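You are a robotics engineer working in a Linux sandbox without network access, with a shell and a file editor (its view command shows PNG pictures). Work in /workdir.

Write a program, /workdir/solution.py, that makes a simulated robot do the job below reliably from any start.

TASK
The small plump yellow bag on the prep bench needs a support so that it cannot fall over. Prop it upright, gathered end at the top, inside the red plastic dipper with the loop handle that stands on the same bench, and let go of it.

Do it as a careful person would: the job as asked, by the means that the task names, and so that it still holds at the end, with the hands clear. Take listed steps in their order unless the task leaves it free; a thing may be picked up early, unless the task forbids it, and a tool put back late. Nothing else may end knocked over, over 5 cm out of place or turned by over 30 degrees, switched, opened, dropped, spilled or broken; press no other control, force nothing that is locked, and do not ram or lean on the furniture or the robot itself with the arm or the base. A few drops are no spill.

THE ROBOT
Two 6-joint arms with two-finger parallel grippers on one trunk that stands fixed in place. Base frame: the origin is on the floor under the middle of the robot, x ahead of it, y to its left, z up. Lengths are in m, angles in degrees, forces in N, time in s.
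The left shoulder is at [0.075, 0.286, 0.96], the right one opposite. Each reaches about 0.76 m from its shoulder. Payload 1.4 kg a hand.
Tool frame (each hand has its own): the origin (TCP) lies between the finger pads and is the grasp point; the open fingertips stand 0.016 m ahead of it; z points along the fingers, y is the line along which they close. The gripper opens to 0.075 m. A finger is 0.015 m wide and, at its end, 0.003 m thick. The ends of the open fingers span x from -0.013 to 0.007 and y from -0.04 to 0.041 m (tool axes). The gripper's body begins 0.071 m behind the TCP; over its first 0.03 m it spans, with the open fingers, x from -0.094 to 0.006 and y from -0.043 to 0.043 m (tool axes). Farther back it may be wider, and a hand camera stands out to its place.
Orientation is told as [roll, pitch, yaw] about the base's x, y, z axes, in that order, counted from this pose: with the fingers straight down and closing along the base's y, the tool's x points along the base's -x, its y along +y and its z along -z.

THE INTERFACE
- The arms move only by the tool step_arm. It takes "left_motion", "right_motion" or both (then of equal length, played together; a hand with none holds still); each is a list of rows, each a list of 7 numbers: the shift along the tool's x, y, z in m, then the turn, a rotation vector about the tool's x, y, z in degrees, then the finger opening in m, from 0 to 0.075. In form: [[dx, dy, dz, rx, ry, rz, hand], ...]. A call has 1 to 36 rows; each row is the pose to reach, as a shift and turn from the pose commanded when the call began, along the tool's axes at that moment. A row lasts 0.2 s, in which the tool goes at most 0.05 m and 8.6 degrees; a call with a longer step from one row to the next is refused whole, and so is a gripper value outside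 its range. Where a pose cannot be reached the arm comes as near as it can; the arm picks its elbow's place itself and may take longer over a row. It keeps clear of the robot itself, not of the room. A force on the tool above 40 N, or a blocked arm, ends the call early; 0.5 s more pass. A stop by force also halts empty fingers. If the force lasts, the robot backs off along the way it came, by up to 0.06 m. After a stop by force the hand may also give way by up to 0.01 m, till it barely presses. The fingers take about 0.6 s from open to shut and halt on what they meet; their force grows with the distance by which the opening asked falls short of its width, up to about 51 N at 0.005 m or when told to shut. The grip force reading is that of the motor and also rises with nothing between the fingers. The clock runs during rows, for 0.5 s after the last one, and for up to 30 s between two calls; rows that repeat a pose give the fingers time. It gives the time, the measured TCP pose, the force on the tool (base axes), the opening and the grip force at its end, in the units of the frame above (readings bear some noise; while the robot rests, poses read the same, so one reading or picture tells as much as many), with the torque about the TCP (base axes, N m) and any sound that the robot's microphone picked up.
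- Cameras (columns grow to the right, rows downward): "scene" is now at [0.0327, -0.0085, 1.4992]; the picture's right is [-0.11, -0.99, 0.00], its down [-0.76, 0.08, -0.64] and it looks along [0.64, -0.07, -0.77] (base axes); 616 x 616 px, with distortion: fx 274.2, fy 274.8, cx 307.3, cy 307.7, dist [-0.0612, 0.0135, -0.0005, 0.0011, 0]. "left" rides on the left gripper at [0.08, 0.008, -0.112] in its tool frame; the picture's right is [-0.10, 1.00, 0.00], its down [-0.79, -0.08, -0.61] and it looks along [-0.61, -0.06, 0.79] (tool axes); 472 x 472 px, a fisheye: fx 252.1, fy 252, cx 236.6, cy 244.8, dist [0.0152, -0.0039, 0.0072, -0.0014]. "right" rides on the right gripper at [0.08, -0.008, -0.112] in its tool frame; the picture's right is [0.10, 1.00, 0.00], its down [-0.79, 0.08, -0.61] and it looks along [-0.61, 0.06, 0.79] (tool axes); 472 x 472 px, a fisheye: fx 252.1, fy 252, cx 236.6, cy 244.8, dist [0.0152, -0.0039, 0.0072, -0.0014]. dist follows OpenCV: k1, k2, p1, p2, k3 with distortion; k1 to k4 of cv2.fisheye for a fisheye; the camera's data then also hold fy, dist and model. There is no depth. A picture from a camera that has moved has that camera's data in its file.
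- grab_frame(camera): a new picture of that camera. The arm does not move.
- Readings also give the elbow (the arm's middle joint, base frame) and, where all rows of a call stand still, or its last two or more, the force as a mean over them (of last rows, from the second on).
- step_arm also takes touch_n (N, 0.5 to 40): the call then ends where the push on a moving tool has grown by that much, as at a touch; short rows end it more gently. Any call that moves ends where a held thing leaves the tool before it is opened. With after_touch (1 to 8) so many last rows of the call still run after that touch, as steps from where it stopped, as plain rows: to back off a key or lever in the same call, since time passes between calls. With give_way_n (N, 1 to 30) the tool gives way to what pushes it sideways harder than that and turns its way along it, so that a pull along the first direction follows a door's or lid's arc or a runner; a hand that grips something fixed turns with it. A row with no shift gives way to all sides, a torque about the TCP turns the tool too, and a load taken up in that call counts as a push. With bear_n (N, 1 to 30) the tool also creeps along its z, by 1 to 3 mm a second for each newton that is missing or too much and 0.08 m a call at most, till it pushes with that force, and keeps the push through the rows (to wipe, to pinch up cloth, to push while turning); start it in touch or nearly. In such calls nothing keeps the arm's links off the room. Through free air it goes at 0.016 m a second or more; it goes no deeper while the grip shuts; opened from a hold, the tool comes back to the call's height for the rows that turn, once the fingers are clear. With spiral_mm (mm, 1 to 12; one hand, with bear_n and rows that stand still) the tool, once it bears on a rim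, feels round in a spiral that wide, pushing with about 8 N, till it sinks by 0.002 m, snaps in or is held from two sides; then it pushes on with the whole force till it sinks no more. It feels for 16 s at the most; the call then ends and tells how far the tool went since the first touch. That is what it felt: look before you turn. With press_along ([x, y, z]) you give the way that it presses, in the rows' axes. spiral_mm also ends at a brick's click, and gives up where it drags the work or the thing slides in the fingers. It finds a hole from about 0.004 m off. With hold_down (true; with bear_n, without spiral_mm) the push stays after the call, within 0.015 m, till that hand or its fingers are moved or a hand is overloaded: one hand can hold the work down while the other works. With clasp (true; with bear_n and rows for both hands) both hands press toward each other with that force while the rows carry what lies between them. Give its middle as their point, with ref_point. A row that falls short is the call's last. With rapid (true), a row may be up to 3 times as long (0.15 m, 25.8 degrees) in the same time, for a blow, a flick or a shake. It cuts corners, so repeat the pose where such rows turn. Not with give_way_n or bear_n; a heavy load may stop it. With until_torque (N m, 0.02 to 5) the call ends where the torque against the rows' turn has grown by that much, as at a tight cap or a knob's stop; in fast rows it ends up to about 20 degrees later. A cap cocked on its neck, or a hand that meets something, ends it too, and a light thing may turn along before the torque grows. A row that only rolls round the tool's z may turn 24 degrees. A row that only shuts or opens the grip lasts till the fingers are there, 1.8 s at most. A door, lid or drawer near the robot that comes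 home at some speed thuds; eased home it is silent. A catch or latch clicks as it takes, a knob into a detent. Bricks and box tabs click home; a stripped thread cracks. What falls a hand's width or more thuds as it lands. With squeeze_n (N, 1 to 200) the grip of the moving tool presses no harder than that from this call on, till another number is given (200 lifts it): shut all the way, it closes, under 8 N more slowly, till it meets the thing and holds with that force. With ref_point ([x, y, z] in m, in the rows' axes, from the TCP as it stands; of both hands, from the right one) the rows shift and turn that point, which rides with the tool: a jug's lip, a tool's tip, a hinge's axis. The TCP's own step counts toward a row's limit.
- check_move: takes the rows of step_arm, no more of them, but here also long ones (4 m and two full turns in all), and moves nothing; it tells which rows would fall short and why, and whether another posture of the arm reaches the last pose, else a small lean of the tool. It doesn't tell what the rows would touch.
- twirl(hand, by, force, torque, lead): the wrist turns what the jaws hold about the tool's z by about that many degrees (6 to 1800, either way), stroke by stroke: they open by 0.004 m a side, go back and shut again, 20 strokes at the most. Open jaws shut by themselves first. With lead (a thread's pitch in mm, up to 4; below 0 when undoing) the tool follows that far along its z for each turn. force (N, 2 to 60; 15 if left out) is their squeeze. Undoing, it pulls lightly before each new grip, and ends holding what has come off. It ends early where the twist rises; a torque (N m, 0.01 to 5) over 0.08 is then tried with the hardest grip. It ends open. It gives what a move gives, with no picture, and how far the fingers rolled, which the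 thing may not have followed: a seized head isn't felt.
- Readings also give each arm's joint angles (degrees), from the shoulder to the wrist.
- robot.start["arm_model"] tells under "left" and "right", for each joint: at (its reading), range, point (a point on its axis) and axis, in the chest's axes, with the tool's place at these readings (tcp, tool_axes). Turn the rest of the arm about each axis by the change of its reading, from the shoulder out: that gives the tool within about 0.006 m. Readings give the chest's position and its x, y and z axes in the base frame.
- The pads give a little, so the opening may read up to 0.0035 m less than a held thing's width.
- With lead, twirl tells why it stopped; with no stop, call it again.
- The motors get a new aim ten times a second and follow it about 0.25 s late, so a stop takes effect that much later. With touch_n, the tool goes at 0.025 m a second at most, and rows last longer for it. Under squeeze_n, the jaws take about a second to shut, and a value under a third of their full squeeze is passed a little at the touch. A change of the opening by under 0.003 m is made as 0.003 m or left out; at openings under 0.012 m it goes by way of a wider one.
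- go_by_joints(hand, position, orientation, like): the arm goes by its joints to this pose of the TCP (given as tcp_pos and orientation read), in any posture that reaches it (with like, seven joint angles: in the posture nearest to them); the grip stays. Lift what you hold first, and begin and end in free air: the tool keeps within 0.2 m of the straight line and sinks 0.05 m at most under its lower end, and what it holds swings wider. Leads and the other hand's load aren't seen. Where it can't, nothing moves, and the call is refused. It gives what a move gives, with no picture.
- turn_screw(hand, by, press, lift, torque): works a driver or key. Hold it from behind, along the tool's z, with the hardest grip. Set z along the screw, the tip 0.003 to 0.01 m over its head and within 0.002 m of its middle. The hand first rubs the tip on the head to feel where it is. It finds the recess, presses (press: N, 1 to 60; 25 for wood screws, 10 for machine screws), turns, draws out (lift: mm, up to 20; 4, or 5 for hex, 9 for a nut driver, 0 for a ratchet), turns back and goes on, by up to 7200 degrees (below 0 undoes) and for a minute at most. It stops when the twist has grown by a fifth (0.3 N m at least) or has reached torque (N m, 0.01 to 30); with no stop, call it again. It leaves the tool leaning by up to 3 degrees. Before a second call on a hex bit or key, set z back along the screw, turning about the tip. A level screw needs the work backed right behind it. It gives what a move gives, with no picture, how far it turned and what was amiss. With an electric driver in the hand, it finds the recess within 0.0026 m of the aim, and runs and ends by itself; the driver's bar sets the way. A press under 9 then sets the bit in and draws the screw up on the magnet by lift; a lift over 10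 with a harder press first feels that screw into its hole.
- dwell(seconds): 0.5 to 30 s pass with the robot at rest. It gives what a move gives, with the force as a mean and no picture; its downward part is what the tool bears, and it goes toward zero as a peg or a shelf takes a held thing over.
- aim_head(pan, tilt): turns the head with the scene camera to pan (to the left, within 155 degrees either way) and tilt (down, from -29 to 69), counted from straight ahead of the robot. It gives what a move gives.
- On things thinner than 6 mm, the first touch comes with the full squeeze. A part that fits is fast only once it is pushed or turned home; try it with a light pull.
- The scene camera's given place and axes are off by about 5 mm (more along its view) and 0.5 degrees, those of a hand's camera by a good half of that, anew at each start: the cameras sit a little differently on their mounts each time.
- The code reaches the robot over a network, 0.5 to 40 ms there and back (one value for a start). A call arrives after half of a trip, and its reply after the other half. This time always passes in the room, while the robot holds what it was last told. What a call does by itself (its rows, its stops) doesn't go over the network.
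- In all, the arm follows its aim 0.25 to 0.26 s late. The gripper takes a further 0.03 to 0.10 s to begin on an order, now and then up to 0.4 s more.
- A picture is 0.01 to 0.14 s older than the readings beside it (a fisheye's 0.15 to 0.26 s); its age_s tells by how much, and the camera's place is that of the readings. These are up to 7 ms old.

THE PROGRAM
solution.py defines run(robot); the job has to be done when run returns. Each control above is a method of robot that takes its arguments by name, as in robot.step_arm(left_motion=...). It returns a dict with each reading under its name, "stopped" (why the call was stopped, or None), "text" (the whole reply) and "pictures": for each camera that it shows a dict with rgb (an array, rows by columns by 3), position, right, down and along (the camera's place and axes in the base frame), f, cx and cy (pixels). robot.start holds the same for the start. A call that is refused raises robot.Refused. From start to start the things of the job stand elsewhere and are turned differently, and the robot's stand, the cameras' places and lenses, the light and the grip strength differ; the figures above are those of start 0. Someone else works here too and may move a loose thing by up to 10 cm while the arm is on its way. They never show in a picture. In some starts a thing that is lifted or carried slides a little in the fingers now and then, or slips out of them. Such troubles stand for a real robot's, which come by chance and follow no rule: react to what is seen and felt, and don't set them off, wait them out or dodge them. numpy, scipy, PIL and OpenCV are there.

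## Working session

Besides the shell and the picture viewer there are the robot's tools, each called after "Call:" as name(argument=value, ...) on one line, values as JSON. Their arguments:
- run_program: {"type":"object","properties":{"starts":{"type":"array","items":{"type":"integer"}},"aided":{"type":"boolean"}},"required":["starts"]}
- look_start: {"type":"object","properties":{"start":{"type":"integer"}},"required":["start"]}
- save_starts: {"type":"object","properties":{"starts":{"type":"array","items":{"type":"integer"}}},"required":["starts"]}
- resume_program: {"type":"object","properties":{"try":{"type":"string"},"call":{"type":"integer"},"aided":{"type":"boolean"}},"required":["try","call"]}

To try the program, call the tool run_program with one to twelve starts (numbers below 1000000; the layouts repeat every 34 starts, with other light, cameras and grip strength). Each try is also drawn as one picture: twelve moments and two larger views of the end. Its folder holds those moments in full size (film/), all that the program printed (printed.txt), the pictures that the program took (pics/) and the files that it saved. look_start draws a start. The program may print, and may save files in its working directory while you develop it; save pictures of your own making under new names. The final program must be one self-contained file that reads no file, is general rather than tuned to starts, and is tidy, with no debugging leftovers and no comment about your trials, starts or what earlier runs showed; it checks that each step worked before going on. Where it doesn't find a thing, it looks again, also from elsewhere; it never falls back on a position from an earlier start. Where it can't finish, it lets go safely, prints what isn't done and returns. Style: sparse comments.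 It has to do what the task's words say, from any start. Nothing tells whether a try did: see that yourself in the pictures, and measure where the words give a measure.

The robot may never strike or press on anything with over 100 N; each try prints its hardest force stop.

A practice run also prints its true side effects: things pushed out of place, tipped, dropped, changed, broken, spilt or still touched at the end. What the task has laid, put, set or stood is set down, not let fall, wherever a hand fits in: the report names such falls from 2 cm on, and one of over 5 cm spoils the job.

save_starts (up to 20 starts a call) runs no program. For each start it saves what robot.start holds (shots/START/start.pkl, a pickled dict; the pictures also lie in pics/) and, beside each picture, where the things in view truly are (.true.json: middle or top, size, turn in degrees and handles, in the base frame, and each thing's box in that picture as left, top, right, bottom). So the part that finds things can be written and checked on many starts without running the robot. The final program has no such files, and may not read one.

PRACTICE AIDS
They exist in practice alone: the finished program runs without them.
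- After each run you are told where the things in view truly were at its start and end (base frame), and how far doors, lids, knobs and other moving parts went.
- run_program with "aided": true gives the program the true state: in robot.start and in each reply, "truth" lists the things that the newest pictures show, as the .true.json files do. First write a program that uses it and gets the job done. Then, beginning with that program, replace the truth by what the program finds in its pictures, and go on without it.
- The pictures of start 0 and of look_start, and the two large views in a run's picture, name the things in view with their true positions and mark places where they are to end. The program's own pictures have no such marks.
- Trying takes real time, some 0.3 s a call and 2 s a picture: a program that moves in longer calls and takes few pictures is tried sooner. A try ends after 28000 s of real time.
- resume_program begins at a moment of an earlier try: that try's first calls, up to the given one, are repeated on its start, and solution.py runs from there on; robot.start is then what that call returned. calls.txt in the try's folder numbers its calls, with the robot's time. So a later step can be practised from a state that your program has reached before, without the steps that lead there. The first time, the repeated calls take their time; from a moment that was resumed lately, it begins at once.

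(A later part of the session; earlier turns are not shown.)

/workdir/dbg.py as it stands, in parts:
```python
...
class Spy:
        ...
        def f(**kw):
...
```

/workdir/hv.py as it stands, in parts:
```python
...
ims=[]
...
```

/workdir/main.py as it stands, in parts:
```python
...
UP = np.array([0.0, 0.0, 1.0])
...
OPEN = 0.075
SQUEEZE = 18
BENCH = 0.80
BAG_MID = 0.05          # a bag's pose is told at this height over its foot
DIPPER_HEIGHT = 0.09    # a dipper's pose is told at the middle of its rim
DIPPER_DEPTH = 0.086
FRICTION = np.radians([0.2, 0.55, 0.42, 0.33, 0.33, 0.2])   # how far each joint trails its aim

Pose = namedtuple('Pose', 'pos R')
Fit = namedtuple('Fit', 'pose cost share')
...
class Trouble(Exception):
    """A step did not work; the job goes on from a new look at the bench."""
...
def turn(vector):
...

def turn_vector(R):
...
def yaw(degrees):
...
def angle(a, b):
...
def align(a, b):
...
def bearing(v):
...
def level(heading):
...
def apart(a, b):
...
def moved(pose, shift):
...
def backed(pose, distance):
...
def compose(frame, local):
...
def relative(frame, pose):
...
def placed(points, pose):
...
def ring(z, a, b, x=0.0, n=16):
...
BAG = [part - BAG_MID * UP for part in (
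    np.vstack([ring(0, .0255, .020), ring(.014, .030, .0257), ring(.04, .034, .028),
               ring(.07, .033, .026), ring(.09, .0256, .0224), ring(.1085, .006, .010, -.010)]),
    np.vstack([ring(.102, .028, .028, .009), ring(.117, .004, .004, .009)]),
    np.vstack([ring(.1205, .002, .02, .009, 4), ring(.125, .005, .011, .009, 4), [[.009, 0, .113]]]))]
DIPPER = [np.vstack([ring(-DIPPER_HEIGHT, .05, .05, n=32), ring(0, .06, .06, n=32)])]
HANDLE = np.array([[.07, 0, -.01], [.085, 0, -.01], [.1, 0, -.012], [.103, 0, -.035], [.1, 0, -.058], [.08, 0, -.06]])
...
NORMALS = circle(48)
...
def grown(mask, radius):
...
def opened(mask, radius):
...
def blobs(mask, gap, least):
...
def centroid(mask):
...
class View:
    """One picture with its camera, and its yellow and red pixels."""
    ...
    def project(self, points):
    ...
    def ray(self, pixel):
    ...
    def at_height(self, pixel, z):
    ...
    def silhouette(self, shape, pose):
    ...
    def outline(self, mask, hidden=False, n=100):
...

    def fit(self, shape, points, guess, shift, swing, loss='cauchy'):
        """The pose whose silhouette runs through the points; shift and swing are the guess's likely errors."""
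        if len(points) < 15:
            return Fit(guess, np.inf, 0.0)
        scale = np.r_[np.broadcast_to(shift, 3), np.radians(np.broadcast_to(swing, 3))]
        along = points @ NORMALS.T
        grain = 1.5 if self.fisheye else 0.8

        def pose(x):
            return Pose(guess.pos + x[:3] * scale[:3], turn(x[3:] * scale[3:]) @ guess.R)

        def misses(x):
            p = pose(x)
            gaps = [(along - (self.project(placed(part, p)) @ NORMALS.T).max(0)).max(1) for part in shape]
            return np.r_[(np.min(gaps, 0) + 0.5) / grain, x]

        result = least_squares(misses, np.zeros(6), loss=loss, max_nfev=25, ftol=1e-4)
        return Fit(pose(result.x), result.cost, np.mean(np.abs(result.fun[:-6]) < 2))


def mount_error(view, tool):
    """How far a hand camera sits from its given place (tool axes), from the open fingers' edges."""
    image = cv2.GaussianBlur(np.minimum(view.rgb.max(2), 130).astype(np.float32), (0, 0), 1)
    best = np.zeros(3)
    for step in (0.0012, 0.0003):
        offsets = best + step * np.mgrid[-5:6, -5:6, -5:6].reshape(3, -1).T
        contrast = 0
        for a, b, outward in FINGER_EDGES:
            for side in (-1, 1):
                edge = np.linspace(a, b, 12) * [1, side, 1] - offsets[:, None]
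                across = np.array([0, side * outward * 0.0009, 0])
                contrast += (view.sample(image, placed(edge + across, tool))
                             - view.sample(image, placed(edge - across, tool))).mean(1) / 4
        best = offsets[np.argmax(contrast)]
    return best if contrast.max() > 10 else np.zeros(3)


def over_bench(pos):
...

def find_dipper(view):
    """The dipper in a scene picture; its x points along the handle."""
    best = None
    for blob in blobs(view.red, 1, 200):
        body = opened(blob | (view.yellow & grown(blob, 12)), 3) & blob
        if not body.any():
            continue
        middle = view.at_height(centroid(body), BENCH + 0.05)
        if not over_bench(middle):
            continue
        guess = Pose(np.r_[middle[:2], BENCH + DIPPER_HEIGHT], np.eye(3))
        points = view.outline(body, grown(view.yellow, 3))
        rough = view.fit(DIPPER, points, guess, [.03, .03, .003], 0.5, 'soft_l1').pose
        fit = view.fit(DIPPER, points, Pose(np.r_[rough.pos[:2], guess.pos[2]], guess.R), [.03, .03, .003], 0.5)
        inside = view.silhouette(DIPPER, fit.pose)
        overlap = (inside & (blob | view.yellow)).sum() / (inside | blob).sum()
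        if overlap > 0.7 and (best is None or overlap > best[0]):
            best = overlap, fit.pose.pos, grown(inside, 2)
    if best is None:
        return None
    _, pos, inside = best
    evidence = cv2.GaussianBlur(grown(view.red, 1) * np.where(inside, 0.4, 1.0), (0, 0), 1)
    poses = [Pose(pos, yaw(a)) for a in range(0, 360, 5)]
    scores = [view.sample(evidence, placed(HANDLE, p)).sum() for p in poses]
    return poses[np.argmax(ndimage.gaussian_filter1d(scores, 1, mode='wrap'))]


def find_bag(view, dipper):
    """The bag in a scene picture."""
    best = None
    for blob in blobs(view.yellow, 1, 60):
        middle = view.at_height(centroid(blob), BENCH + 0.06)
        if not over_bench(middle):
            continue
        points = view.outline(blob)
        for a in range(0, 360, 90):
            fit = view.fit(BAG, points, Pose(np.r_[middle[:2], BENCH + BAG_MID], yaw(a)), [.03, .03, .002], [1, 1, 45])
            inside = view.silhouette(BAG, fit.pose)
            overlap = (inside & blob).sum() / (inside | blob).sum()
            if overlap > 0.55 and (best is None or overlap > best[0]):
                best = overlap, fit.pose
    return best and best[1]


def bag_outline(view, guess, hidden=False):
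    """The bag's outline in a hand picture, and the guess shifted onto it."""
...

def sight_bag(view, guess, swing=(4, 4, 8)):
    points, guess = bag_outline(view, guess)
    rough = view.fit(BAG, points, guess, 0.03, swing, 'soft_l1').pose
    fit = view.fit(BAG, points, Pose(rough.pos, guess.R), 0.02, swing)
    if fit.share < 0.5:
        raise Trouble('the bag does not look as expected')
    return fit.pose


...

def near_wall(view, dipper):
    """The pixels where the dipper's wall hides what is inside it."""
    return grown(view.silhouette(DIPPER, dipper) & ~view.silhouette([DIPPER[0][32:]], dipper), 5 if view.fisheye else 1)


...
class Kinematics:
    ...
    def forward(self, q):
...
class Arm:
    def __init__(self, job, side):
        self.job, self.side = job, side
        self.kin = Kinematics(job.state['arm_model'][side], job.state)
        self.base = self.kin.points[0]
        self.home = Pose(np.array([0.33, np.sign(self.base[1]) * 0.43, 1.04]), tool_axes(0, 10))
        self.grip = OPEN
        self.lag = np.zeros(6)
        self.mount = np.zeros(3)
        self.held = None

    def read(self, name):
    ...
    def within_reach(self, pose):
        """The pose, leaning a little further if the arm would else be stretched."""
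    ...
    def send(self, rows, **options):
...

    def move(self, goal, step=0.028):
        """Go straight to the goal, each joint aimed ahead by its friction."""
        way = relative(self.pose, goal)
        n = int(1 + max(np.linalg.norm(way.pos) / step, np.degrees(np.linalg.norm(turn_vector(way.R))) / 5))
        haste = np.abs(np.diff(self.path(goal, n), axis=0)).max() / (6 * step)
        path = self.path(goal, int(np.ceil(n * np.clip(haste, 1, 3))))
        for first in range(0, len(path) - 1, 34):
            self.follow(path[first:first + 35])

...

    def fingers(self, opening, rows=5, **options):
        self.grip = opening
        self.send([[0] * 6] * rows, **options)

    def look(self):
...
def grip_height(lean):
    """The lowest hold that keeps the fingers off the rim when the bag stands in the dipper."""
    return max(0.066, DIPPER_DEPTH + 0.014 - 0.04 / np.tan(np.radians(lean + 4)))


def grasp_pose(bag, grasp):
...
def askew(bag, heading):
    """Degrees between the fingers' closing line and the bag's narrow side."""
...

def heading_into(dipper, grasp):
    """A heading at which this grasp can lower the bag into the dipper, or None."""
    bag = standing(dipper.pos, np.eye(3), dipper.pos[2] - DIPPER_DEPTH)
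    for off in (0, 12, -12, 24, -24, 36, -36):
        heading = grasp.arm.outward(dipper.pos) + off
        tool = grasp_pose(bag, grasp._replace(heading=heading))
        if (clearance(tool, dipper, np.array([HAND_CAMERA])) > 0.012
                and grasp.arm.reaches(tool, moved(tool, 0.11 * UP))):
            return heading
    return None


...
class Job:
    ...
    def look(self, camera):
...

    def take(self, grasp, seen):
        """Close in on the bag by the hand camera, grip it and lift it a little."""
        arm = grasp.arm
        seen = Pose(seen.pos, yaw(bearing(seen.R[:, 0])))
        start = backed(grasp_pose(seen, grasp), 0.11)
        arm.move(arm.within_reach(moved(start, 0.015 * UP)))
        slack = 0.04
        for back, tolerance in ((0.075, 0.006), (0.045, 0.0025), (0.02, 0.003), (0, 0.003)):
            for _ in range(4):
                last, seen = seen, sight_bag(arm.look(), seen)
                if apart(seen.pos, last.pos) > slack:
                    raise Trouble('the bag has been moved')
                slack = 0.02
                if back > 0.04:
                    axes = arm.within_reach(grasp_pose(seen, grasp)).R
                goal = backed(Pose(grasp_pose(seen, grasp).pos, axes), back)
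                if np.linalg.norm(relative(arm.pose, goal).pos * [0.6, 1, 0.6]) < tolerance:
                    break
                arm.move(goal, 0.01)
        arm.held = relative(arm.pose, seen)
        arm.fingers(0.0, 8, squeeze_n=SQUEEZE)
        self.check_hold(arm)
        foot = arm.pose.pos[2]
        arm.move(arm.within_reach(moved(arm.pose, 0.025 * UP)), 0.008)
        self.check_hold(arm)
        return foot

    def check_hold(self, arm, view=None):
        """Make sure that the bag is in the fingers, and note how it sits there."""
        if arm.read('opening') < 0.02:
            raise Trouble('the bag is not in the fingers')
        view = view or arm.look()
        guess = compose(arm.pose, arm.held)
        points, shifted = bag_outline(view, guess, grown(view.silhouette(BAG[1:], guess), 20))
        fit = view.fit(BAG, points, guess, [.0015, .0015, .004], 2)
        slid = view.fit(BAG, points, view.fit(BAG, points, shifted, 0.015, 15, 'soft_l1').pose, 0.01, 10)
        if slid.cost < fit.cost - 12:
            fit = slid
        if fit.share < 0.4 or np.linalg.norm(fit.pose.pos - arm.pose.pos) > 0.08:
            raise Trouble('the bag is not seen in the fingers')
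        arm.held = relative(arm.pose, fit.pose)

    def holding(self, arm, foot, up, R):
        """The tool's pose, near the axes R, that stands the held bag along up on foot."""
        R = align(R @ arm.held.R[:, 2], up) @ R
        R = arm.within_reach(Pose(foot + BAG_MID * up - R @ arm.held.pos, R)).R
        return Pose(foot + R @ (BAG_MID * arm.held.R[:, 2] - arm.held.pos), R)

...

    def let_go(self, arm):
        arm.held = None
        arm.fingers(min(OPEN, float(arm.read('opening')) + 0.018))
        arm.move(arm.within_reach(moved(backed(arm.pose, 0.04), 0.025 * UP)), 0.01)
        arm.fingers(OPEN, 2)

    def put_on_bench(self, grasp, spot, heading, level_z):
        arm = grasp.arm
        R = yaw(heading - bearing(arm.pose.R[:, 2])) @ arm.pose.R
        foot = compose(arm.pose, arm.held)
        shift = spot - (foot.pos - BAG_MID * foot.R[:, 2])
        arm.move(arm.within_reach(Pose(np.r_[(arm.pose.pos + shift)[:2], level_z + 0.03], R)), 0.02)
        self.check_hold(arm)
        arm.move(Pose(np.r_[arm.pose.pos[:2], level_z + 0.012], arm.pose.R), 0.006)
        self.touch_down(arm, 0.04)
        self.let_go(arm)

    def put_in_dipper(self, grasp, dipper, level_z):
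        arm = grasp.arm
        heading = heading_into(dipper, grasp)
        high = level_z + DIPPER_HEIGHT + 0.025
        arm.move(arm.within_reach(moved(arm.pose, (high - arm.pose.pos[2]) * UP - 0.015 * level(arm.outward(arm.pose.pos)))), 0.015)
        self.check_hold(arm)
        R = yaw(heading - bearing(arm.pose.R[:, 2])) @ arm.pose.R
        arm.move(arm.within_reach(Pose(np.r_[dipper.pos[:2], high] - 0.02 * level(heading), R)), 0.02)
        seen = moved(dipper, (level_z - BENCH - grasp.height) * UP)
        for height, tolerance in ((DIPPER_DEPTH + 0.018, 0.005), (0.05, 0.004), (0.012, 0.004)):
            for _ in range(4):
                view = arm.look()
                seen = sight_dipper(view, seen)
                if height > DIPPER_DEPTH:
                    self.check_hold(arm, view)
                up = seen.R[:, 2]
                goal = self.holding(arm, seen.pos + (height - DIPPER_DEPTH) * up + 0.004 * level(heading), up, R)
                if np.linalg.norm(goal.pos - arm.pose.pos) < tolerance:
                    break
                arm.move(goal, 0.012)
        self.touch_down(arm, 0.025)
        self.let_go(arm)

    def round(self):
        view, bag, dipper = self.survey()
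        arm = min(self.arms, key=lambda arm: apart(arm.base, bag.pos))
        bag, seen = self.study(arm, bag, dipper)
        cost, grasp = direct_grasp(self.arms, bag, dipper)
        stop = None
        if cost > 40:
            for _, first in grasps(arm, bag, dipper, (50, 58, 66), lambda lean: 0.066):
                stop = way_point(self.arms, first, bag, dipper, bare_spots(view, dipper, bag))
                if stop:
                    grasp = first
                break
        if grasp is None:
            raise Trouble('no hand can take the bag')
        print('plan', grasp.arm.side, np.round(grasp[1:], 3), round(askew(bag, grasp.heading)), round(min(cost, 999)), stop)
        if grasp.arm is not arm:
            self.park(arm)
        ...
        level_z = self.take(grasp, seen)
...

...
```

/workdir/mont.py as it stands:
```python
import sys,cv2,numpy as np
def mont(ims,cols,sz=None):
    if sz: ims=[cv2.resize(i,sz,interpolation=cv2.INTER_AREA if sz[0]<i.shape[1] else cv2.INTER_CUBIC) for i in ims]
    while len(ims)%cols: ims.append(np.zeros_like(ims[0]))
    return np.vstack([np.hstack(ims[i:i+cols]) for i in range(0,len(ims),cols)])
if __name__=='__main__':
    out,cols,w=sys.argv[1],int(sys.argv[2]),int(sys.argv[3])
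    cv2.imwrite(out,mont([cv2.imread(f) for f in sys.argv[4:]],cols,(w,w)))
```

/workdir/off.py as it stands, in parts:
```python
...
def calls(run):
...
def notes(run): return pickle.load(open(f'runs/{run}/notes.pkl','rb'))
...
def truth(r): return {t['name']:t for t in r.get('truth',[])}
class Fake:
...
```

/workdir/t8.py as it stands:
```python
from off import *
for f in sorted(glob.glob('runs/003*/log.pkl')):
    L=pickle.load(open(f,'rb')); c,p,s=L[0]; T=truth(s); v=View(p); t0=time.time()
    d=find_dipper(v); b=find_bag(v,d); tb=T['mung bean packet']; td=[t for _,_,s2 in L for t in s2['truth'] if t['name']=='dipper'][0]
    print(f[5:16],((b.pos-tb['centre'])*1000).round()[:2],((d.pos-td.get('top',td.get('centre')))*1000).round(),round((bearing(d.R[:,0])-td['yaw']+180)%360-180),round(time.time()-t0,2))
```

```bash
cd /workdir && python - <<'E'
s=open('main.py').read()
def rep(a,b,new):
    global s
    i=s.index(a); j=s.index(b,i)
    s=s[:i]+new+s[j:]
def sub(a,b):
    global s
    assert a in s,a
    s=s.replace(a,b)
sub("   # how far each joint trails its aim\n","   # how far each joint trails its aim\nSAG = np.radians([1.6, 1.6, 1.6, 10, 10, 10])                # its give under the bag, per metre of lever\n")
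sub("DIPPER = [np.vstack([ring(-DIPPER_HEIGHT, .05, .05, n=32), ring(0, .06, .06, n=32)])]",
    "DIPPER = [np.vstack([ring(-k * DIPPER_HEIGHT, .06 - .01 * k, .06 - .01 * k, n=32) for k in np.linspace(0, 1, 5)])]\nRIM = [ring(0, .06, .06, n=32)]")
sub("[DIPPER[0][32:]]","RIM")
rep('''    def fit(self''','''def mount_error''','''    def fit(self, shape, points, guess, shift, swing, rough=False):
        """The pose whose silhouette runs through the points.

        shift and swing are the guess's likely errors, along and about (depth, across, up).
        """
        if len(points) < 15:
            return Fit(guess, np.inf, 0.0)
        frame = yaw(bearing(guess.pos - self.pos))
        shift, swing = frame * shift, frame * np.radians(swing)
        along = points @ NORMALS.T
        grain = 1.5 if self.fisheye else 0.8

        def pose(x):
            return Pose(guess.pos + shift @ x[:3], turn(swing @ x[3:]) @ guess.R)

        def misses(x):
            p = pose(x)
            gaps = [(along - (self.project(placed(part, p)) @ NORMALS.T).max(0)).max(1) for part in shape]
            return (np.min(gaps, 0) + 0.5) / grain

        def softened(x, give):
            m = misses(x)
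            return np.r_[np.sign(m) * give * np.sqrt(np.log1p((m / give) ** 2)), x]

        x = np.zeros(6)
        for give in (8, 1) if rough else (1,):
            result = least_squares(softened, x, args=(give,), max_nfev=25, ftol=1e-4)
            x = result.x
        return Fit(pose(x), result.cost, np.mean(np.abs(misses(x)) < 2))


''')
rep('def find_dipper','    if best is None:\n        return None\n    _, pos, inside','''def dipper_outline(view, red, distance):
    """The outline of the dipper's body, without the handle, and its middle."""
    body = opened(red | view.yellow, round(view.f[0] * 0.009 / max(distance - 0.05, 0.06)))
    if not (body & red).any():
        return np.zeros((0, 2)), centroid(red)
    return view.outline(red, grown(view.yellow, 6 if view.fisheye else 3) | ~grown(body, 2), 150), centroid(body & red)


def find_dipper(view):
    """The dipper in a scene picture; its x points along the handle."""
    best = None
    for blob in blobs(view.red, 1, 200):
        points, middle = dipper_outline(view, blob, 0.8)
        guess = Pose(np.r_[view.at_height(middle, BENCH + 0.05)[:2], BENCH + DIPPER_HEIGHT], np.eye(3))
        if not over_bench(guess.pos):
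            continue
        fit = view.fit(DIPPER, points, guess, [.03, .03, .002], 0.4, rough=True)
        inside = view.silhouette(DIPPER, fit.pose)
        overlap = (inside & (blob | view.yellow)).sum() / (inside | blob).sum()
        if overlap > 0.7 and (best is None or overlap > best[0]):
            best = overlap, fit.pose.pos, grown(inside, 2)
''')
rep('def sight_bag','def near_wall','''def upright(pose):
    return Pose(pose.pos, yaw(bearing(pose.R[:, 0])))


def sight_bag(view, guess):
    points, guess = bag_outline(view, guess)
    fit = view.fit(BAG, points, guess, 0.03, [3, 0.4, 3], rough=True)
    if fit.share < 0.5:
        raise Trouble('the bag does not look as expected')
    return fit.pose


def yaw_costs(view, guess, yaws):
    points, guess = bag_outline(view, guess)
    pos = view.fit(BAG, points, guess, 0.03, [3, 1, 0.1], rough=True).pose.pos
    return np.array([view.fit(BAG, points, Pose(pos, yaw(a)), 0.03, [3, 2, 0.1]).cost for a in yaws])


def sight_dipper(view, guess):
    near = grown(view.silhouette(DIPPER, guess), 60)
    found = blobs(view.red, 1, 150)
    if not found:
        raise Trouble('the hand camera does not see the dipper')
    red = sum((b for b in found if b.sum() > 0.15 * found[0].sum() and (b & near).any()), found[0])
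    distance = np.linalg.norm(guess.pos - 0.04 * UP - view.pos)
    points, middle = dipper_outline(view, red, distance)
    places = guess.pos, view.pos + view.ray(middle) * distance + 0.04 * UP
    fit = min((view.fit(DIPPER, points, Pose(pos, upright(guess).R), 0.03, [2, 2, 0.1], rough=True) for pos in places),
              key=lambda f: f.cost)
    if fit.share < 0.5:
        raise Trouble('the dipper does not look as expected')
    return fit.pose


''')
sub('''        self.lag = np.zeros(6)
        self.mount''','''        self.lag = np.zeros(6)
        self.load = 0.0
        self.mount''')
rep('    def move(self, goal','    def fingers','''    def move(self, goal, step=0.028, load=None):
        """Go straight to the goal; load is the share of the bag's weight that the arm is to bear."""
        way = relative(self.pose, goal)
        n = int(1 + max(np.linalg.norm(way.pos) / step, np.degrees(np.linalg.norm(turn_vector(way.R))) / 5))
        haste = np.abs(np.diff(self.path(goal, n), axis=0)).max() / (6 * step)
        path = self.path(goal, int(np.ceil(n * np.clip(haste, 1, 3))))
        for first in range(0, len(path) - 1, 34):
            self.follow(path[first:first + 35], self.load if load is None else load)

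    def aim(self, q, lag, load):
        pose, axes, points = self.kin.forward(q)
        return self.kin.forward(q + lag + load * SAG * np.cross(axes, pose.pos - points)[:, 2])[0]

    def follow(self, path, load):
        """Play the joint path, each joint aimed ahead by its friction and its sag."""
        lag, origin, rows = self.lag, self.aim(self.q, self.lag, self.load), []
        for last, q in zip(path, path[1:]):
            lag = np.clip(lag + 6 * (q - last), -FRICTION, FRICTION)
            aim = relative(origin, self.aim(q, lag, load))
            rows.append([*aim.pos, *np.degrees(turn_vector(aim.R))])
        self.load = load
        self.send(rows + rows[-1:] * 2)
        reached = self.q
        self.lag = np.where(np.abs(reached - path[0]) > np.radians(0.2), lag,
                            np.clip(lag + path[-1] - reached, -FRICTION, FRICTION))

''')
sub("max(0.066, DIPPER_DEPTH","max(0.07, DIPPER_DEPTH")
rep('    def take(self','    def holding','''    def take(self, grasp, seen):
        """Close in on the bag by the hand camera, grip it and lift it a little."""
        arm = grasp.arm
        R = upright(seen).R
        arm.move(arm.within_reach(moved(backed(grasp_pose(Pose(seen.pos, R), grasp), 0.11), 0.015 * UP)))
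        seen = self.follow_bag(arm, seen.pos, R, 0.04)
        for back, tolerance in ((0.075, 0.008), (0.045, 0.003), (0.02, 0.003), (0, 0.003)):
            for _ in range(3):
                if back > 0.04:
                    axes = arm.within_reach(grasp_pose(seen, grasp)).R
                arm.move(backed(Pose(grasp_pose(seen, grasp).pos, axes), back), 0.01)
                seen = self.follow_bag(arm, seen.pos, R, 0.025)
                miss = relative(arm.pose, backed(Pose(grasp_pose(seen, grasp).pos, axes), back)).pos
                if np.linalg.norm(miss * [0.5, 1, 0.5]) < tolerance:
                    break
        arm.held = relative(arm.pose, seen)
        arm.fingers(0.0, 8, squeeze_n=SQUEEZE)
        self.check_hold(arm)
        level_z = arm.pose.pos[2]
        arm.move(arm.within_reach(moved(arm.pose, 0.03 * UP)), 0.008, load=1)
        self.check_hold(arm)
        return level_z

    def follow_bag(self, arm, pos, R, slack):
        seen = sight_bag(arm.look(), Pose(pos, R))
        if apart(seen.pos, pos) > slack:
            raise Trouble('the bag has been moved')
        return seen

    def check_hold(self, arm, view=None):
        """Make sure that the bag is in the fingers, and note how it sits there."""
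        if arm.read('opening') < 0.02:
            raise Trouble('the bag is not in the fingers')
        view = view or arm.look()
        guess = compose(arm.pose, arm.held)
        points, shifted = bag_outline(view, guess, grown(view.silhouette(BAG[1:], guess), 20))
        fit = view.fit(BAG, points, guess, [.001, .003, .004], [4, 0.5, 2], rough=True)
        slid = view.fit(BAG, points, shifted, 0.01, [10, 8, 10], rough=True)
        if slid.cost < fit.cost - 15:
            fit = slid
        if fit.share < 0.4 or np.linalg.norm(fit.pose.pos - arm.pose.pos) > 0.08:
            raise Trouble('the bag is not seen in the fingers')
        arm.held = relative(arm.pose, fit.pose)

''')
rep('    def let_go','    def put_on_bench','''    def let_go(self, arm, opening=OPEN):
        arm.move(arm.pose, load=0)
        arm.held = None
        arm.fingers(min(OPEN, opening))
        arm.move(arm.within_reach(moved(backed(arm.pose, 0.04), 0.025 * UP)), 0.01)
        arm.fingers(OPEN, 2)

''')
rep('        for height, tolerance in ((DIPPER_DEPTH','    def round','''        for attempt in range(5):
            view = arm.look()
            seen = sight_dipper(view, seen)
            self.check_hold(arm, view)
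            goal = self.holding(arm, inside(seen, heading, DIPPER_DEPTH + 0.02), seen.R[:, 2], R)
            if attempt and apart(goal.pos, arm.pose.pos) < 0.007:
                break
            arm.move(goal, 0.012)
        else:
            raise Trouble('the bag does not come to rest over the dipper')
        R = goal.R
        for height in (0.05, 0.014):
            arm.move(self.resting(arm, inside(seen, heading, height), R), 0.01)
            seen = sight_dipper(arm.look(), seen)
        goal = self.resting(arm, inside(seen, heading, 0), R)
        self.touch_down(arm, goal)
        self.let_go(arm, arm.read('opening') + 0.013)

''')
rep('    def holding','    def let_go','''    def resting(self, arm, foot, R):
        """The tool's pose with the axes R that brings the held bag's foot there."""
        return Pose(foot + R @ (BAG_MID * arm.held.R[:, 2] - arm.held.pos), R)

    def holding(self, arm, foot, up, R):
        """The tool's pose, near the axes R, that stands the held bag along up on foot."""
        R = align(R @ arm.held.R[:, 2], up) @ R
        return self.resting(arm, foot, arm.within_reach(self.resting(arm, foot, R)).R)

    def touch_down(self, arm, goal, beyond=0.015):
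        """Lower the bag in short steps till the arm no longer follows."""
        owed = 0.0
        while owed < 0.005 and arm.pose.pos[2] > goal.pos[2] - beyond:
            before = arm.pose.pos[2]
            arm.move(Pose(np.r_[goal.pos[:2], before - 0.004], goal.R))
            sunk = before - arm.pose.pos[2]
            owed = 0.0 if sunk > 0.003 else owed + 0.004 - sunk
        return owed >= 0.005

''')
sub('''        self.touch_down(arm, 0.04)''','''        self.touch_down(arm, moved(arm.pose, -0.012 * UP), 0.03)''')
sub('''def heading_into''','''def inside(dipper, heading, height):
    """Where the bag's foot belongs, so high over the dipper's floor; a little ahead, to leave room for the fingers."""
    return dipper.pos + (height - DIPPER_DEPTH) * dipper.R[:, 2] + 0.004 * level(heading)


def heading_into''')
sub("print('plan', grasp.arm.side, np.round(grasp[1:], 3), round(askew(bag, grasp.heading)), round(min(cost, 999)), stop)","print('plan', grasp.arm.side, round(grasp.heading), grasp.lean, round(askew(bag, grasp.heading)), round(min(cost, 999)), stop and stop[0].round(2))")
open('main.py','w').write(s)
E
python t8.py; cat > t9.py <<'E'
from off import *
for run in sorted(glob.glob('runs/00[56]*/notes.pkl')):
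    run=run.split('/')[1]; C=calls(run); N=notes(run); job=Job(Fake(C[0][2])); last=-9; print('\n',run)
    for a,n in zip(job.arms,[n for n in N if n[0]=='mount_error']): a.mount=n[4]
    for name,n0,n1,a,out,ex in N:
        if name not in('sight_dipper','sight_bag') or n1==last+1: continue
        last=n1; r=C[n1][2]; (c,p),=r['pictures'].items(); job.state=r; job.look=lambda s:View(p); arm=job.arms[c=='right']; v=arm.look()
        g=Pose(*a[1])
        try:
            if name=='sight_dipper': f=sight_dipper(v,g); print('D',n1,(f.pos*1000).round().astype(int),round(angle(f.R[:,2],UP),1),end='; ')
            else: f=sight_bag(v,upright(g)); T=truth(r)['mung bean packet']; print('B',((f.pos-T['centre'])*1000).round().astype(int),round(angle(f.R[:,2],UP)),end='; ')
        except Trouble as e: print(n1,e,end='; ')
E
time python t9.py
```

```text
003_start0/ [-11.   8.] [-10.   6.  83.] 2 0.09
003_start1/ [25.  3.] [17. 10. 90.] -3 0.1
003_start10 [0. 2.] [-1.  5. 86.] 0 0.09
003_start11 [10. -3.] [ 3. -2. 85.] -3 0.1
003_start12 [ 5. -0.] [-1.  3. 87.] 2 0.09
003_start14 [5. 5.] [ 6.  9. 86.] 0 0.09
003_start17 [ 5. -2.] [ 5. -2. 83.] 3 0.09
003_start2/ [ 0. -1.] [-5.  1. 87.] 2 0.09
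003_start5/ [ 6. -7.] [ 6. -3. 87.] -1 0.1
003_start7/ [9. 4.] [ 5.  4. 83.] 3 0.09

 005_start0
B [  7   6 -11] 1; B [  6   1 -14] 2; B [-7 11 -9] 0; B [  3  10 -16] 1; B [  3  12 -14] 1; B [  7   4 -15] 1; B [  4  10 -15] 1; B [  6   8 -17] 0; B [  7   6 -18] 1; B [  8   7 -19] 2; B [  9   6 -17] 1; B [  9   3 -17] 1; D 42 [554 133 878] 4.6; D 44 [554 135 879] 2.9; D 47 [557 134 876] 4.6; D 49 [563 128 872] 3.1; 
 005_start12
B [5 5 3] 1; B [3 1 3] 1; B [ 5  4 -2] 2; B [5 4 0] 2; B [4 1 0] 2; B [5 1 0] 2; B [ 7  1 -3] 0; B [2 1 0] 1; B [-1  1  2] 0; B [0 2 2] 1; D 37 [542  94 897] 1.2; D 39 [543  95 896] 1.5; D 42 [542  94 897] 0.3; D 44 [540  93 895] 0.8; D 46 [543  95 908] 0.3; D 48 [541  92 899] 1.0; D 50 [539  90 899] 0.6; 
 006_start1
B [5 4 1] 2; B [ 4  0 -1] 0; B [7 5 0] 0; B [3 2 1] 3; B [2 2 2] 2; B [0 4 2] 2; B [1 4 0] 3; B [3 9 4] 1; B [1 2 4] 2; B [ 4  3 -9] 0; B [ 4  0 -8] 1; B [ 6  1 -7] 2; B [ 5  1 -6] 2; B [ 5  1 -6] 2; B [ 3  1 -5] 2; D 70 [592 166 888] 2.9; D 72 [591 164 888] 1.6; D 74 [591 167 888] 1.2; D 76 [591 166 888] 0.9; D 78 [591 167 888] 1.8; D 80 [590 163 889] 3.2; D 82 [591 161 888] 3.5; D 84 [593 161 888] 3.7; D 86 [592 161 885] 3.5; D 88 [591 162 887] 3.4; D 90 [590 160 887] 3.2; D 92 [591 159 887] 3.2; 
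 006_start2
B [7 3 8] 1; B [ 7 -3  4] 3; B [7 3 5] 1; B [2 3 8] 0; B [2 1 6] 0; B [3 1 4] 1; B [2 1 3] 1; D 31 [520 105 904] 0.4; D 33 [520 102 903] 2.4; D 36 [518 102 903] 1.1; D 38 [517 101 903] 1.0; D 41 [515 101 901] 1.1; 
 006_start3
B [-1  4 -9] 3; B [-2  3 -7] 3; B [ 0 -8 -2] 3; B [ 2 -5 -3] 3; B [ 3 -4 -3] 2; B [ 1 -3 -2] 3; B [ 2 -3 -2] 2; B [ 2 -2 -1] 2; D 35 [602 100 893] 1.9; 
 006_start4
B [ 5 15 13] 0; B [10 11  9] 3; B [ 8 17 10] 1; B [ 3 12 12] 1; B [ 3 11 10] 0; B [3 7 9] 0; B [3 7 9] 0; B [1 8 8] 0; D 33 [555 102 907] 4.7; D 35 [554 101 906] 4.2; D 38 [551  99 905] 3.3; D 40 [552  98 906] 3.3; D 42 [552  97 906] 3.3; D 44 [551  99 906] 2.9; D 46 [551  98 901] 3.0; D 48 [549  97 905] 2.6; 
 006_start5
B [ -6 -13 -36] 1; B [ -4  -5 -30] 4; B [  1 -11  -8] 1; B [  0 -13  -6] 1; B [ 2 -9 -5] 0; B [  0 -11  -5] 1; B [ 2 -9 -4] 1; B [ 2 -8 -3] 0; B [ -1 -11  -4] 0; B [ -1 -12  -5] 0; B [ -2 -11  -3] 0; D 41 [548 141 891] 1.0; 
 006_start6
B [  5   3 -13] 1; B [ 2  1 -7] 0; B [ 3  2 -8] 1; B [ 2  3 -7] 1; B [ 2  2 -8] 0; B [ 1  1 -6] 0; B [ 1  0 -7] 1; D 31 [558 128 891] 1.9; D 33 [557 127 894] 1.4; 
real	0m9.361s
user	0m9.177s
sys	0m0.252s
```

```bash
cd /workdir && sed -i 's/\[.03, .03, .002\], \[1, 1, 45\])/[.03, .03, .002], [1, 1, 45], rough=True)/' main.py && cat main.py dbg.py > solution.py
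```

```text
(no output)
```

Call:
run_program(starts=[7,8,9,10,11,13,14,15,16,17,18,19], aided=true)

```text
start 7: the program ran to its end; ended at 68 s after 47 calls; force stops 0; side effects: none; picture: runs/007_start7/film.png
truly, at the start (base frame, m): mung bean packet middle [0.508, -0.139, 0.857], turned -53.0 degrees; water dipper middle [0.557, 0.039, 0.845], turned 147.0 degrees
truly, at the end (base frame, m): mung bean packet middle [0.575, 0.021, 0.861], turned -28.0 degrees
truly, parts that move: spoon drawer slides from 0 (shut) to 315 (open) mm: 0 at the start, 0 to 0 on the way, 0 at the end
plan left -44 45 15 0 None

start 8: the program ran to its end; ended at 61 s after 44 calls; force stops 0; side effects: none; picture: runs/007_start8/film.png
truly, at the start (base frame, m): mung bean packet middle [0.623, -0.154, 0.857], turned -165.0 degrees; water dipper middle [0.534, 0.113, 0.845], turned 148.0 degrees
truly, at the end (base frame, m): mung bean packet middle [0.548, 0.107, 0.861], turned -121.0 degrees; dipper top [0.55, 0.102, 0.804], turned 145.0 degrees; water dipper middle [0.53, 0.116, 0.845], turned 145.0 degrees
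truly, parts that move: spoon drawer slides from 0 (shut) to 315 (open) mm: 0 at the start, 0 to 0 on the way, 0 at the end; utensil drawer slides from 0 (shut) to 315 (open) mm: 0 at the start, 0 to 0 on the way, 0 at the end
plan right 13 50 3 4 None

start 9: the program ran to its end; ended at 71 s after 49 calls; force stops 0; side effects: none; picture: runs/007_start9/film.png
truly, at the start (base frame, m): mung bean packet middle [0.556, -0.084, 0.857], turned -155.0 degrees; water dipper middle [0.611, 0.108, 0.845], turned 117.0 degrees
truly, at the end (base frame, m): mung bean packet middle [0.624, 0.082, 0.861], turned -178.0 degrees; dipper top [0.621, 0.086, 0.804], turned 117.0 degrees
truly, parts that move: spoon drawer slides from 0 (shut) to 315 (open) mm: 0 at the start, 0 to 0 on the way, 0 at the end; utensil drawer slides from 0 (shut) to 315 (open) mm: 0 at the start, 0 to 0 on the way, 0 at the end
plan left 3 50 16 12 None

start 10: the program ran to its end; ended at 72 s after 47 calls; force stops 0; side effects: none; picture: runs/007_start10/film.png
truly, at the start (base frame, m): mung bean packet middle [0.585, -0.105, 0.857], turned 35.0 degrees; water dipper middle [0.605, 0.161, 0.845], turned -175.0 degrees
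truly, at the end (base frame, m): mung bean packet middle [0.636, 0.16, 0.861], turned 19.0 degrees; dipper top [0.629, 0.163, 0.804], turned -175.0 degrees; water dipper middle [0.605, 0.161, 0.845], turned -175.0 degrees
truly, parts that move: spoon drawer slides from 0 (shut) to 315 (open) mm: 0 at the start, 0 to 0 on the way, 0 at the end; utensil drawer slides from 0 (shut) to 315 (open) mm: 0 at the start, 0 to 0 on the way, 0 at the end
plan left 3 60 27 31 None

start 11: the program ran to its end; ended at 115 s after 83 calls; force stops 0; side effects: none; picture: runs/007_start11/film.png
truly, at the start (base frame, m): mung bean packet middle [0.689, -0.054, 0.857], turned 175.0 degrees; water dipper middle [0.578, 0.131, 0.845], turned -107.0 degrees
truly, at the end (base frame, m): mung bean packet middle [0.585, 0.148, 0.861], turned 165.0 degrees; dipper top [0.584, 0.156, 0.804], turned -108.0 degrees; water dipper middle [0.577, 0.133, 0.845], turned -108.0 degrees
truly, parts that move: spoon drawer slides from 0 (shut) to 315 (open) mm: 0 at the start, 0 to 0 on the way, 0 at the end
plan right 16 58 15 999 [ 0.52 -0.08  0.8 ]
plan left -29 45 13 2 None

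start 13: the program ran to its end; ended at 73 s after 47 calls; force stops 0; side effects: none; picture: runs/007_start13/film.png
truly, at the start (base frame, m): mung bean packet middle [0.582, -0.131, 0.857], turned -83.0 degrees; water dipper middle [0.632, 0.135, 0.845], turned 0.0 degrees
truly, at the end (base frame, m): mung bean packet middle [0.608, 0.129, 0.861], turned -36.0 degrees; dipper top [0.603, 0.132, 0.804], turned 3.0 degrees
truly, parts that move: spoon drawer slides from 0 (shut) to 315 (open) mm: 0 at the start, 0 to 0 on the way, 0 at the end; utensil drawer slides from 0 (shut) to 315 (open) mm: 0 at the start, 0 to 0 on the way, 0 at the end
plan left -64 60 12 16 None

start 14: the program ran to its end; ended at 57 s after 43 calls; force stops 0; side effects: none; picture: runs/007_start14/film.png
truly, at the start (base frame, m): mung bean packet middle [0.645, -0.189, 0.857], turned 40.0 degrees; water dipper middle [0.607, 0.114, 0.845], turned 90.0 degrees
truly, at the end (base frame, m): mung bean packet middle [0.61, 0.098, 0.861], turned 58.0 degrees; dipper top [0.606, 0.091, 0.804], turned 91.0 degrees
truly, parts that move: spoon drawer slides from 0 (shut) to 315 (open) mm: 0 at the start, 0 to 0 on the way, 0 at the end; utensil drawer slides from 0 (shut) to 315 (open) mm: 0 at the start, 0 to 0 on the way, 0 at the end
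plan right 16 60 12 12 None

start 15: the program ran to its end; ended at 57 s after 44 calls; force stops 0; side effects: none; picture: runs/007_start15/film.png
truly, at the start (base frame, m): mung bean packet middle [0.653, -0.203, 0.857], turned -124.0 degrees; dipper top [0.525, 0.103, 0.804], turned 28.0 degrees; water dipper middle [0.546, 0.114, 0.845], turned 28.0 degrees
truly, at the end (base frame, m): mung bean packet middle [0.531, 0.111, 0.861], turned -125.0 degrees; dipper top [0.524, 0.103, 0.804], turned 29.0 degrees; water dipper middle [0.545, 0.115, 0.845], turned 29.0 degrees
truly, parts that move: spoon drawer slides from 0 (shut) to 315 (open) mm: 0 at the start, 0 to 0 on the way, 0 at the end; utensil drawer slides from 0 (shut) to 315 (open) mm: 0 at the start, 0 to 0 on the way, 0 at the end
plan right 45 50 14 10 None

start 16: the program ran to its end; ended at 77 s after 52 calls; force stops 0; side effects: none; picture: runs/007_start16/film.png
truly, at the start (base frame, m): mung bean packet middle [0.599, -0.092, 0.857], turned -105.0 degrees; water dipper middle [0.543, 0.275, 0.845], turned 67.0 degrees
truly, at the end (base frame, m): mung bean packet middle [0.536, 0.25, 0.861], turned -35.0 degrees; dipper top [0.532, 0.248, 0.804], turned 69.0 degrees; water dipper middle [0.54, 0.27, 0.845], turned 69.0 degrees
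truly, parts that move: spoon drawer slides from 0 (shut) to 315 (open) mm: 0 at the start, 0 to 0 on the way, 0 at the end; utensil drawer slides from 0 (shut) to 315 (open) mm: 0 at the start, 0 to 0 on the way, 0 at the end
plan left -75 60 31 35 None

start 17: the program ran to its end; ended at 73 s after 47 calls; force stops 0; side effects: none; picture: runs/007_start17/film.png
truly, at the start (base frame, m): mung bean packet middle [0.63, -0.089, 0.857], turned 97.0 degrees; water dipper middle [0.637, 0.139, 0.845], turned -23.0 degrees
truly, at the end (base frame, m): mung bean packet middle [0.615, 0.149, 0.861], turned 157.0 degrees; dipper top [0.615, 0.148, 0.804], turned -22.0 degrees
truly, parts that move: spoon drawer slides from 0 (shut) to 315 (open) mm: 0 at the start, 0 to 0 on the way, 0 at the end
plan left -54 60 23 22 None

start 18: the program ran to its end; ended at 61 s after 45 calls; force stops 0; side effects: none; picture: runs/007_start18/film.png
truly, at the start (base frame, m): mung bean packet middle [0.593, -0.132, 0.857], turned -166.0 degrees; water dipper middle [0.576, 0.114, 0.845], turned 69.0 degrees
truly, at the end (base frame, m): mung bean packet middle [0.556, 0.097, 0.861], turned -129.0 degrees; dipper top [0.565, 0.093, 0.804], turned 68.0 degrees
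truly, parts that move: spoon drawer slides from 0 (shut) to 315 (open) mm: 0 at the start, 0 to 0 on the way, 0 at the end; utensil drawer slides from 0 (shut) to 315 (open) mm: 0 at the start, 0 to 0 on the way, 0 at the end
plan right 18 50 3 4 None

start 19: the program ran to its end; ended at 65 s after 50 calls; force stops 0; side effects: none; picture: runs/007_start19/film.png
truly, at the start (base frame, m): mung bean packet middle [0.648, -0.13, 0.857], turned -107.0 degrees; water dipper middle [0.577, 0.051, 0.845], turned -83.0 degrees
truly, at the end (base frame, m): mung bean packet middle [0.586, 0.084, 0.861], turned -128.0 degrees; dipper top [0.574, 0.075, 0.804], turned -83.0 degrees
truly, parts that move: spoon drawer slides from 0 (shut) to 315 (open) mm: 0 at the start, 0 to 0 on the way, 0 at the end
plan right 61 50 15 12 None
```

```bash
cd /workdir; python show.py 007_start16 28 | cut -c1-170; python show.py 007_start13 26 | cut -c1-170; python hv.py 007_start16 28
```

```text
28 check_hold  (array([23.,  5., 12.]), np.float64(60.3), '[604 -97 855] yaw -106 tilt 0.5') | true ([0.6, -0.092, 0.858], -105.0, 1)
29 t40 move l goal [ 598 -100  910] h-75 l60 err [1.5 0.2 3.5] 0.6deg F [-4.9, 4.1, 0.0] op 0.0586 g 17.0 
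30 check_hold  (array([23.,  5., 12.]), np.float64(60.5), '[605 -97 888] yaw -105 tilt 0.7') | true ([0.602, -0.093, 0.891], -105.0, 1)
30 take 0.8802
31 t43 move l goal [588 -91 995] h-75 l64 err [ 0.3  1.6 -2.5] 0.6deg F [4.8, -3.5, -1.6] op 0.0586 g 15.5 
32 check_hold  (array([23.,  5., 11.]), np.float64(60.6), '[593 -87 967] yaw -105 tilt 3.3') | true ([0.588, -0.087, 0.969], -105.0, 4)
34 t56 move l goal [515 264 995] h-5 l64 err [ 0.8 -0.5  2.7] 0.8deg F [3.4, -1.4, -2.3] op 0.0586 g 15.1 
35 sight_dipper [539 259 888] yaw 65 tilt 2.3 | true ([0.534, 0.253, 0.804], 67.0, None)
35 check_hold  (array([23.,  5., 11.]), np.float64(61.0), '[516 269 972] yaw -34 tilt 3.7') | true ([0.51, 0.266, 0.979], -35.0, 5)
36 t58 move l goal [542 250 984] h-4 l62 err [-2.7  0.4 -1.9] 0.4deg F [-3.9, 2.5, -2.8] op 0.0586 g 15.8 
37 sight_dipper [539 255 889] yaw 65 tilt 3.0 | true ([0.534, 0.253, 0.804], 67.0, None)
37 check_hold  (array([22.,  5., 11.]), np.float64(61.4), '[540 256 958] yaw -34 tilt 1.8') | true ([0.534, 0.256, 0.964], -35.0, 2)
38 t60 move l goal [543 248 927] h-3 l62 err [ 0.3 -0.9  1. ] 0.5deg F [0.1, 0.6, 0.5] op 0.0586 g 15.5 
39 sight_dipper [540 253 890] yaw 65 tilt 4.0 | true ([0.534, 0.253, 0.804], 67.0, None)
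40 t62 move l goal [540 247 892] h-3 l62 err [0.2 0.8 0.1] 0.2deg F [1.1, -1.2, 0.5] op 0.0586 g 15.9 
41 sight_dipper [539 254 887] yaw 65 tilt 3.7 | true ([0.534, 0.253, 0.804], 67.0, None)
42 t63 move l goal [539 249 888] h-3 l62 err [ 0.1 -0.1 -0.8] 0.3deg F [0.0, -0.2, 0.0] op 0.0586 g 15.9 
43 t64 move l goal [539 249 883] h-3 l62 err [-0.   0.2  0.9] 0.4deg F [0.1, -0.2, -0.1] op 0.0586 g 15.3 
44 t65 move l goal [539 249 880] h-3 l62 err [1.2 0.2 2.4] 0.5deg F [-1.5, 0.1, 0.0] op 0.0583 g 15.2 
45 t66 move l goal [539 249 878] h-3 l62 err [ 1.9 -1.1  3.8] 0.5deg F [-0.7, -0.9, 1.6] op 0.0583 g 15.5 
45 touch_down True
46 t68 move l goal [541 248 882] h-3 l62 err [ 0.  -0.1 -0.9] 0.1deg F [0.5, -0.2, 3.7] op 0.0583 g 15.5 
48 t71 move l goal [506 249 926] h-3 l62 err [-1.6  0.2 -6.4] 1.1deg F [3.9, 0.8, -1.3] op 0.0713 g 0.1 
49 let_go None
50 t74 move l goal [ 443  254 1000] h-3 l61 err [-1.  -1.4  1.6] 0.4deg F [0.2, 1.3, -3.1] op 0.075 g 0.0 
51 t77 move l goal [ 330  430 1040] h0 l10 err [ 0.   1.2 -1.7] 0.3deg F [-3.4, -2.3, -3.1] op 0.075 g 0.0 
26 check_hold  (array([20., -3., 10.]), np.float64(61.8), '[ 580 -141  892] yaw -77 tilt 9.6') | true ([0.582, -0.134, 0.891], -79.0, 9)
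26 take 0.882
27 t41 move l goal [ 572 -132  997] h-64 l62 err [ 0.7 -0.3 10.6] 1.0deg F [5.3, -5.3, -2.1] op 0.051 g 16.9 
28 check_hold  (array([20., -3.,  9.]), np.float64(61.6), '[ 570 -132  986] yaw -75 tilt 9.2') | true ([0.57, -0.128, 0.984], -80.0, 9)
30 t50 move l goal [597 142 997] h-16 l62 err [-1.4 -0.6  0.1] 0.1deg F [4.5, -2.1, -1.5] op 0.051 g 16.9 
31 sight_dipper [612 132 893] yaw 0 tilt 0.3 | true ([0.608, 0.135, 0.804], 0.0, None)
31 check_hold  (array([19., -3.,  8.]), np.float64(61.3), '[593 139 977] yaw -25 tilt 9.0') | true ([0.592, 0.141, 0.978], -32.0, 9)
32 t52 move l goal [618 131 983] h-12 l61 err [-1.5  0.4  3.6] 0.4deg F [-5.2, 1.4, -3.6] op 0.051 g 16.5 
33 sight_dipper [610 130 892] yaw 0 tilt 0.4 | true ([0.608, 0.135, 0.804], 0.0, None)
33 check_hold  (array([18., -3.,  7.]), np.float64(61.5), '[614 132 967] yaw -25 tilt 0.6') | true ([0.615, 0.137, 0.967], -32.0, 1)
34 t54 move l goal [616 127 926] h-12 l61 err [ 2.  -0.4  1.7] 0.4deg F [-0.7, 0.6, 0.3] op 0.0507 g 14.9 
35 sight_dipper [610 128 892] yaw 0 tilt 2.1 | true ([0.608, 0.135, 0.804], 0.0, None)
36 t56 move l goal [614 126 890] h-12 l61 err [-0.2  1.4  0.3] 0.3deg F [0.4, 0.1, -0.4] op 0.0507 g 14.9 
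37 sight_dipper [609 129 890] yaw -0 tilt 1.9 | true None
38 t58 move l goal [613 127 886] h-12 l61 err [ 0.5 -1.4  1.1] 0.4deg F [-1.4, 0.4, 0.4] op 0.0507 g 14.7 
39 t59 move l goal [613 127 883] h-12 l61 err [1.3 0.9 3.7] 0.3deg F [-0.6, 0.5, 0.8] op 0.0507 g 15.3 
40 t60 move l goal [613 127 883] h-12 l61 err [ 1.8 -1.3  3.9] 0.7deg F [0.1, 1.0, 1.2] op 0.0507 g 15.0 
40 touch_down True
41 t61 move l goal [615 126 887] h-12 l62 err [-0.1 -0.1 -1.1] 0.2deg F [-3.6, 1.1, 3.8] op 0.0507 g 15.5 
43 t66 move l goal [582 134 932] h-12 l63 err [ -3.6   0.6 -15.9] 2.7deg F [3.8, -1.0, -0.8] op 0.0639 g 0.1 
44 let_go None
45 t70 move l goal [ 519  148 1000] h-12 l60 err [ 0.  -1.9  1.7] 0.4deg F [3.9, -0.2, 0.6] op 0.0747 g 0.0 
46 t73 move l goal [ 330  430 1040] h0 l10 err [-2.2 -2.   0.2] 0.4deg F [-2.9, -3.6, -2.4] op 0.0747 g 0.1 
```

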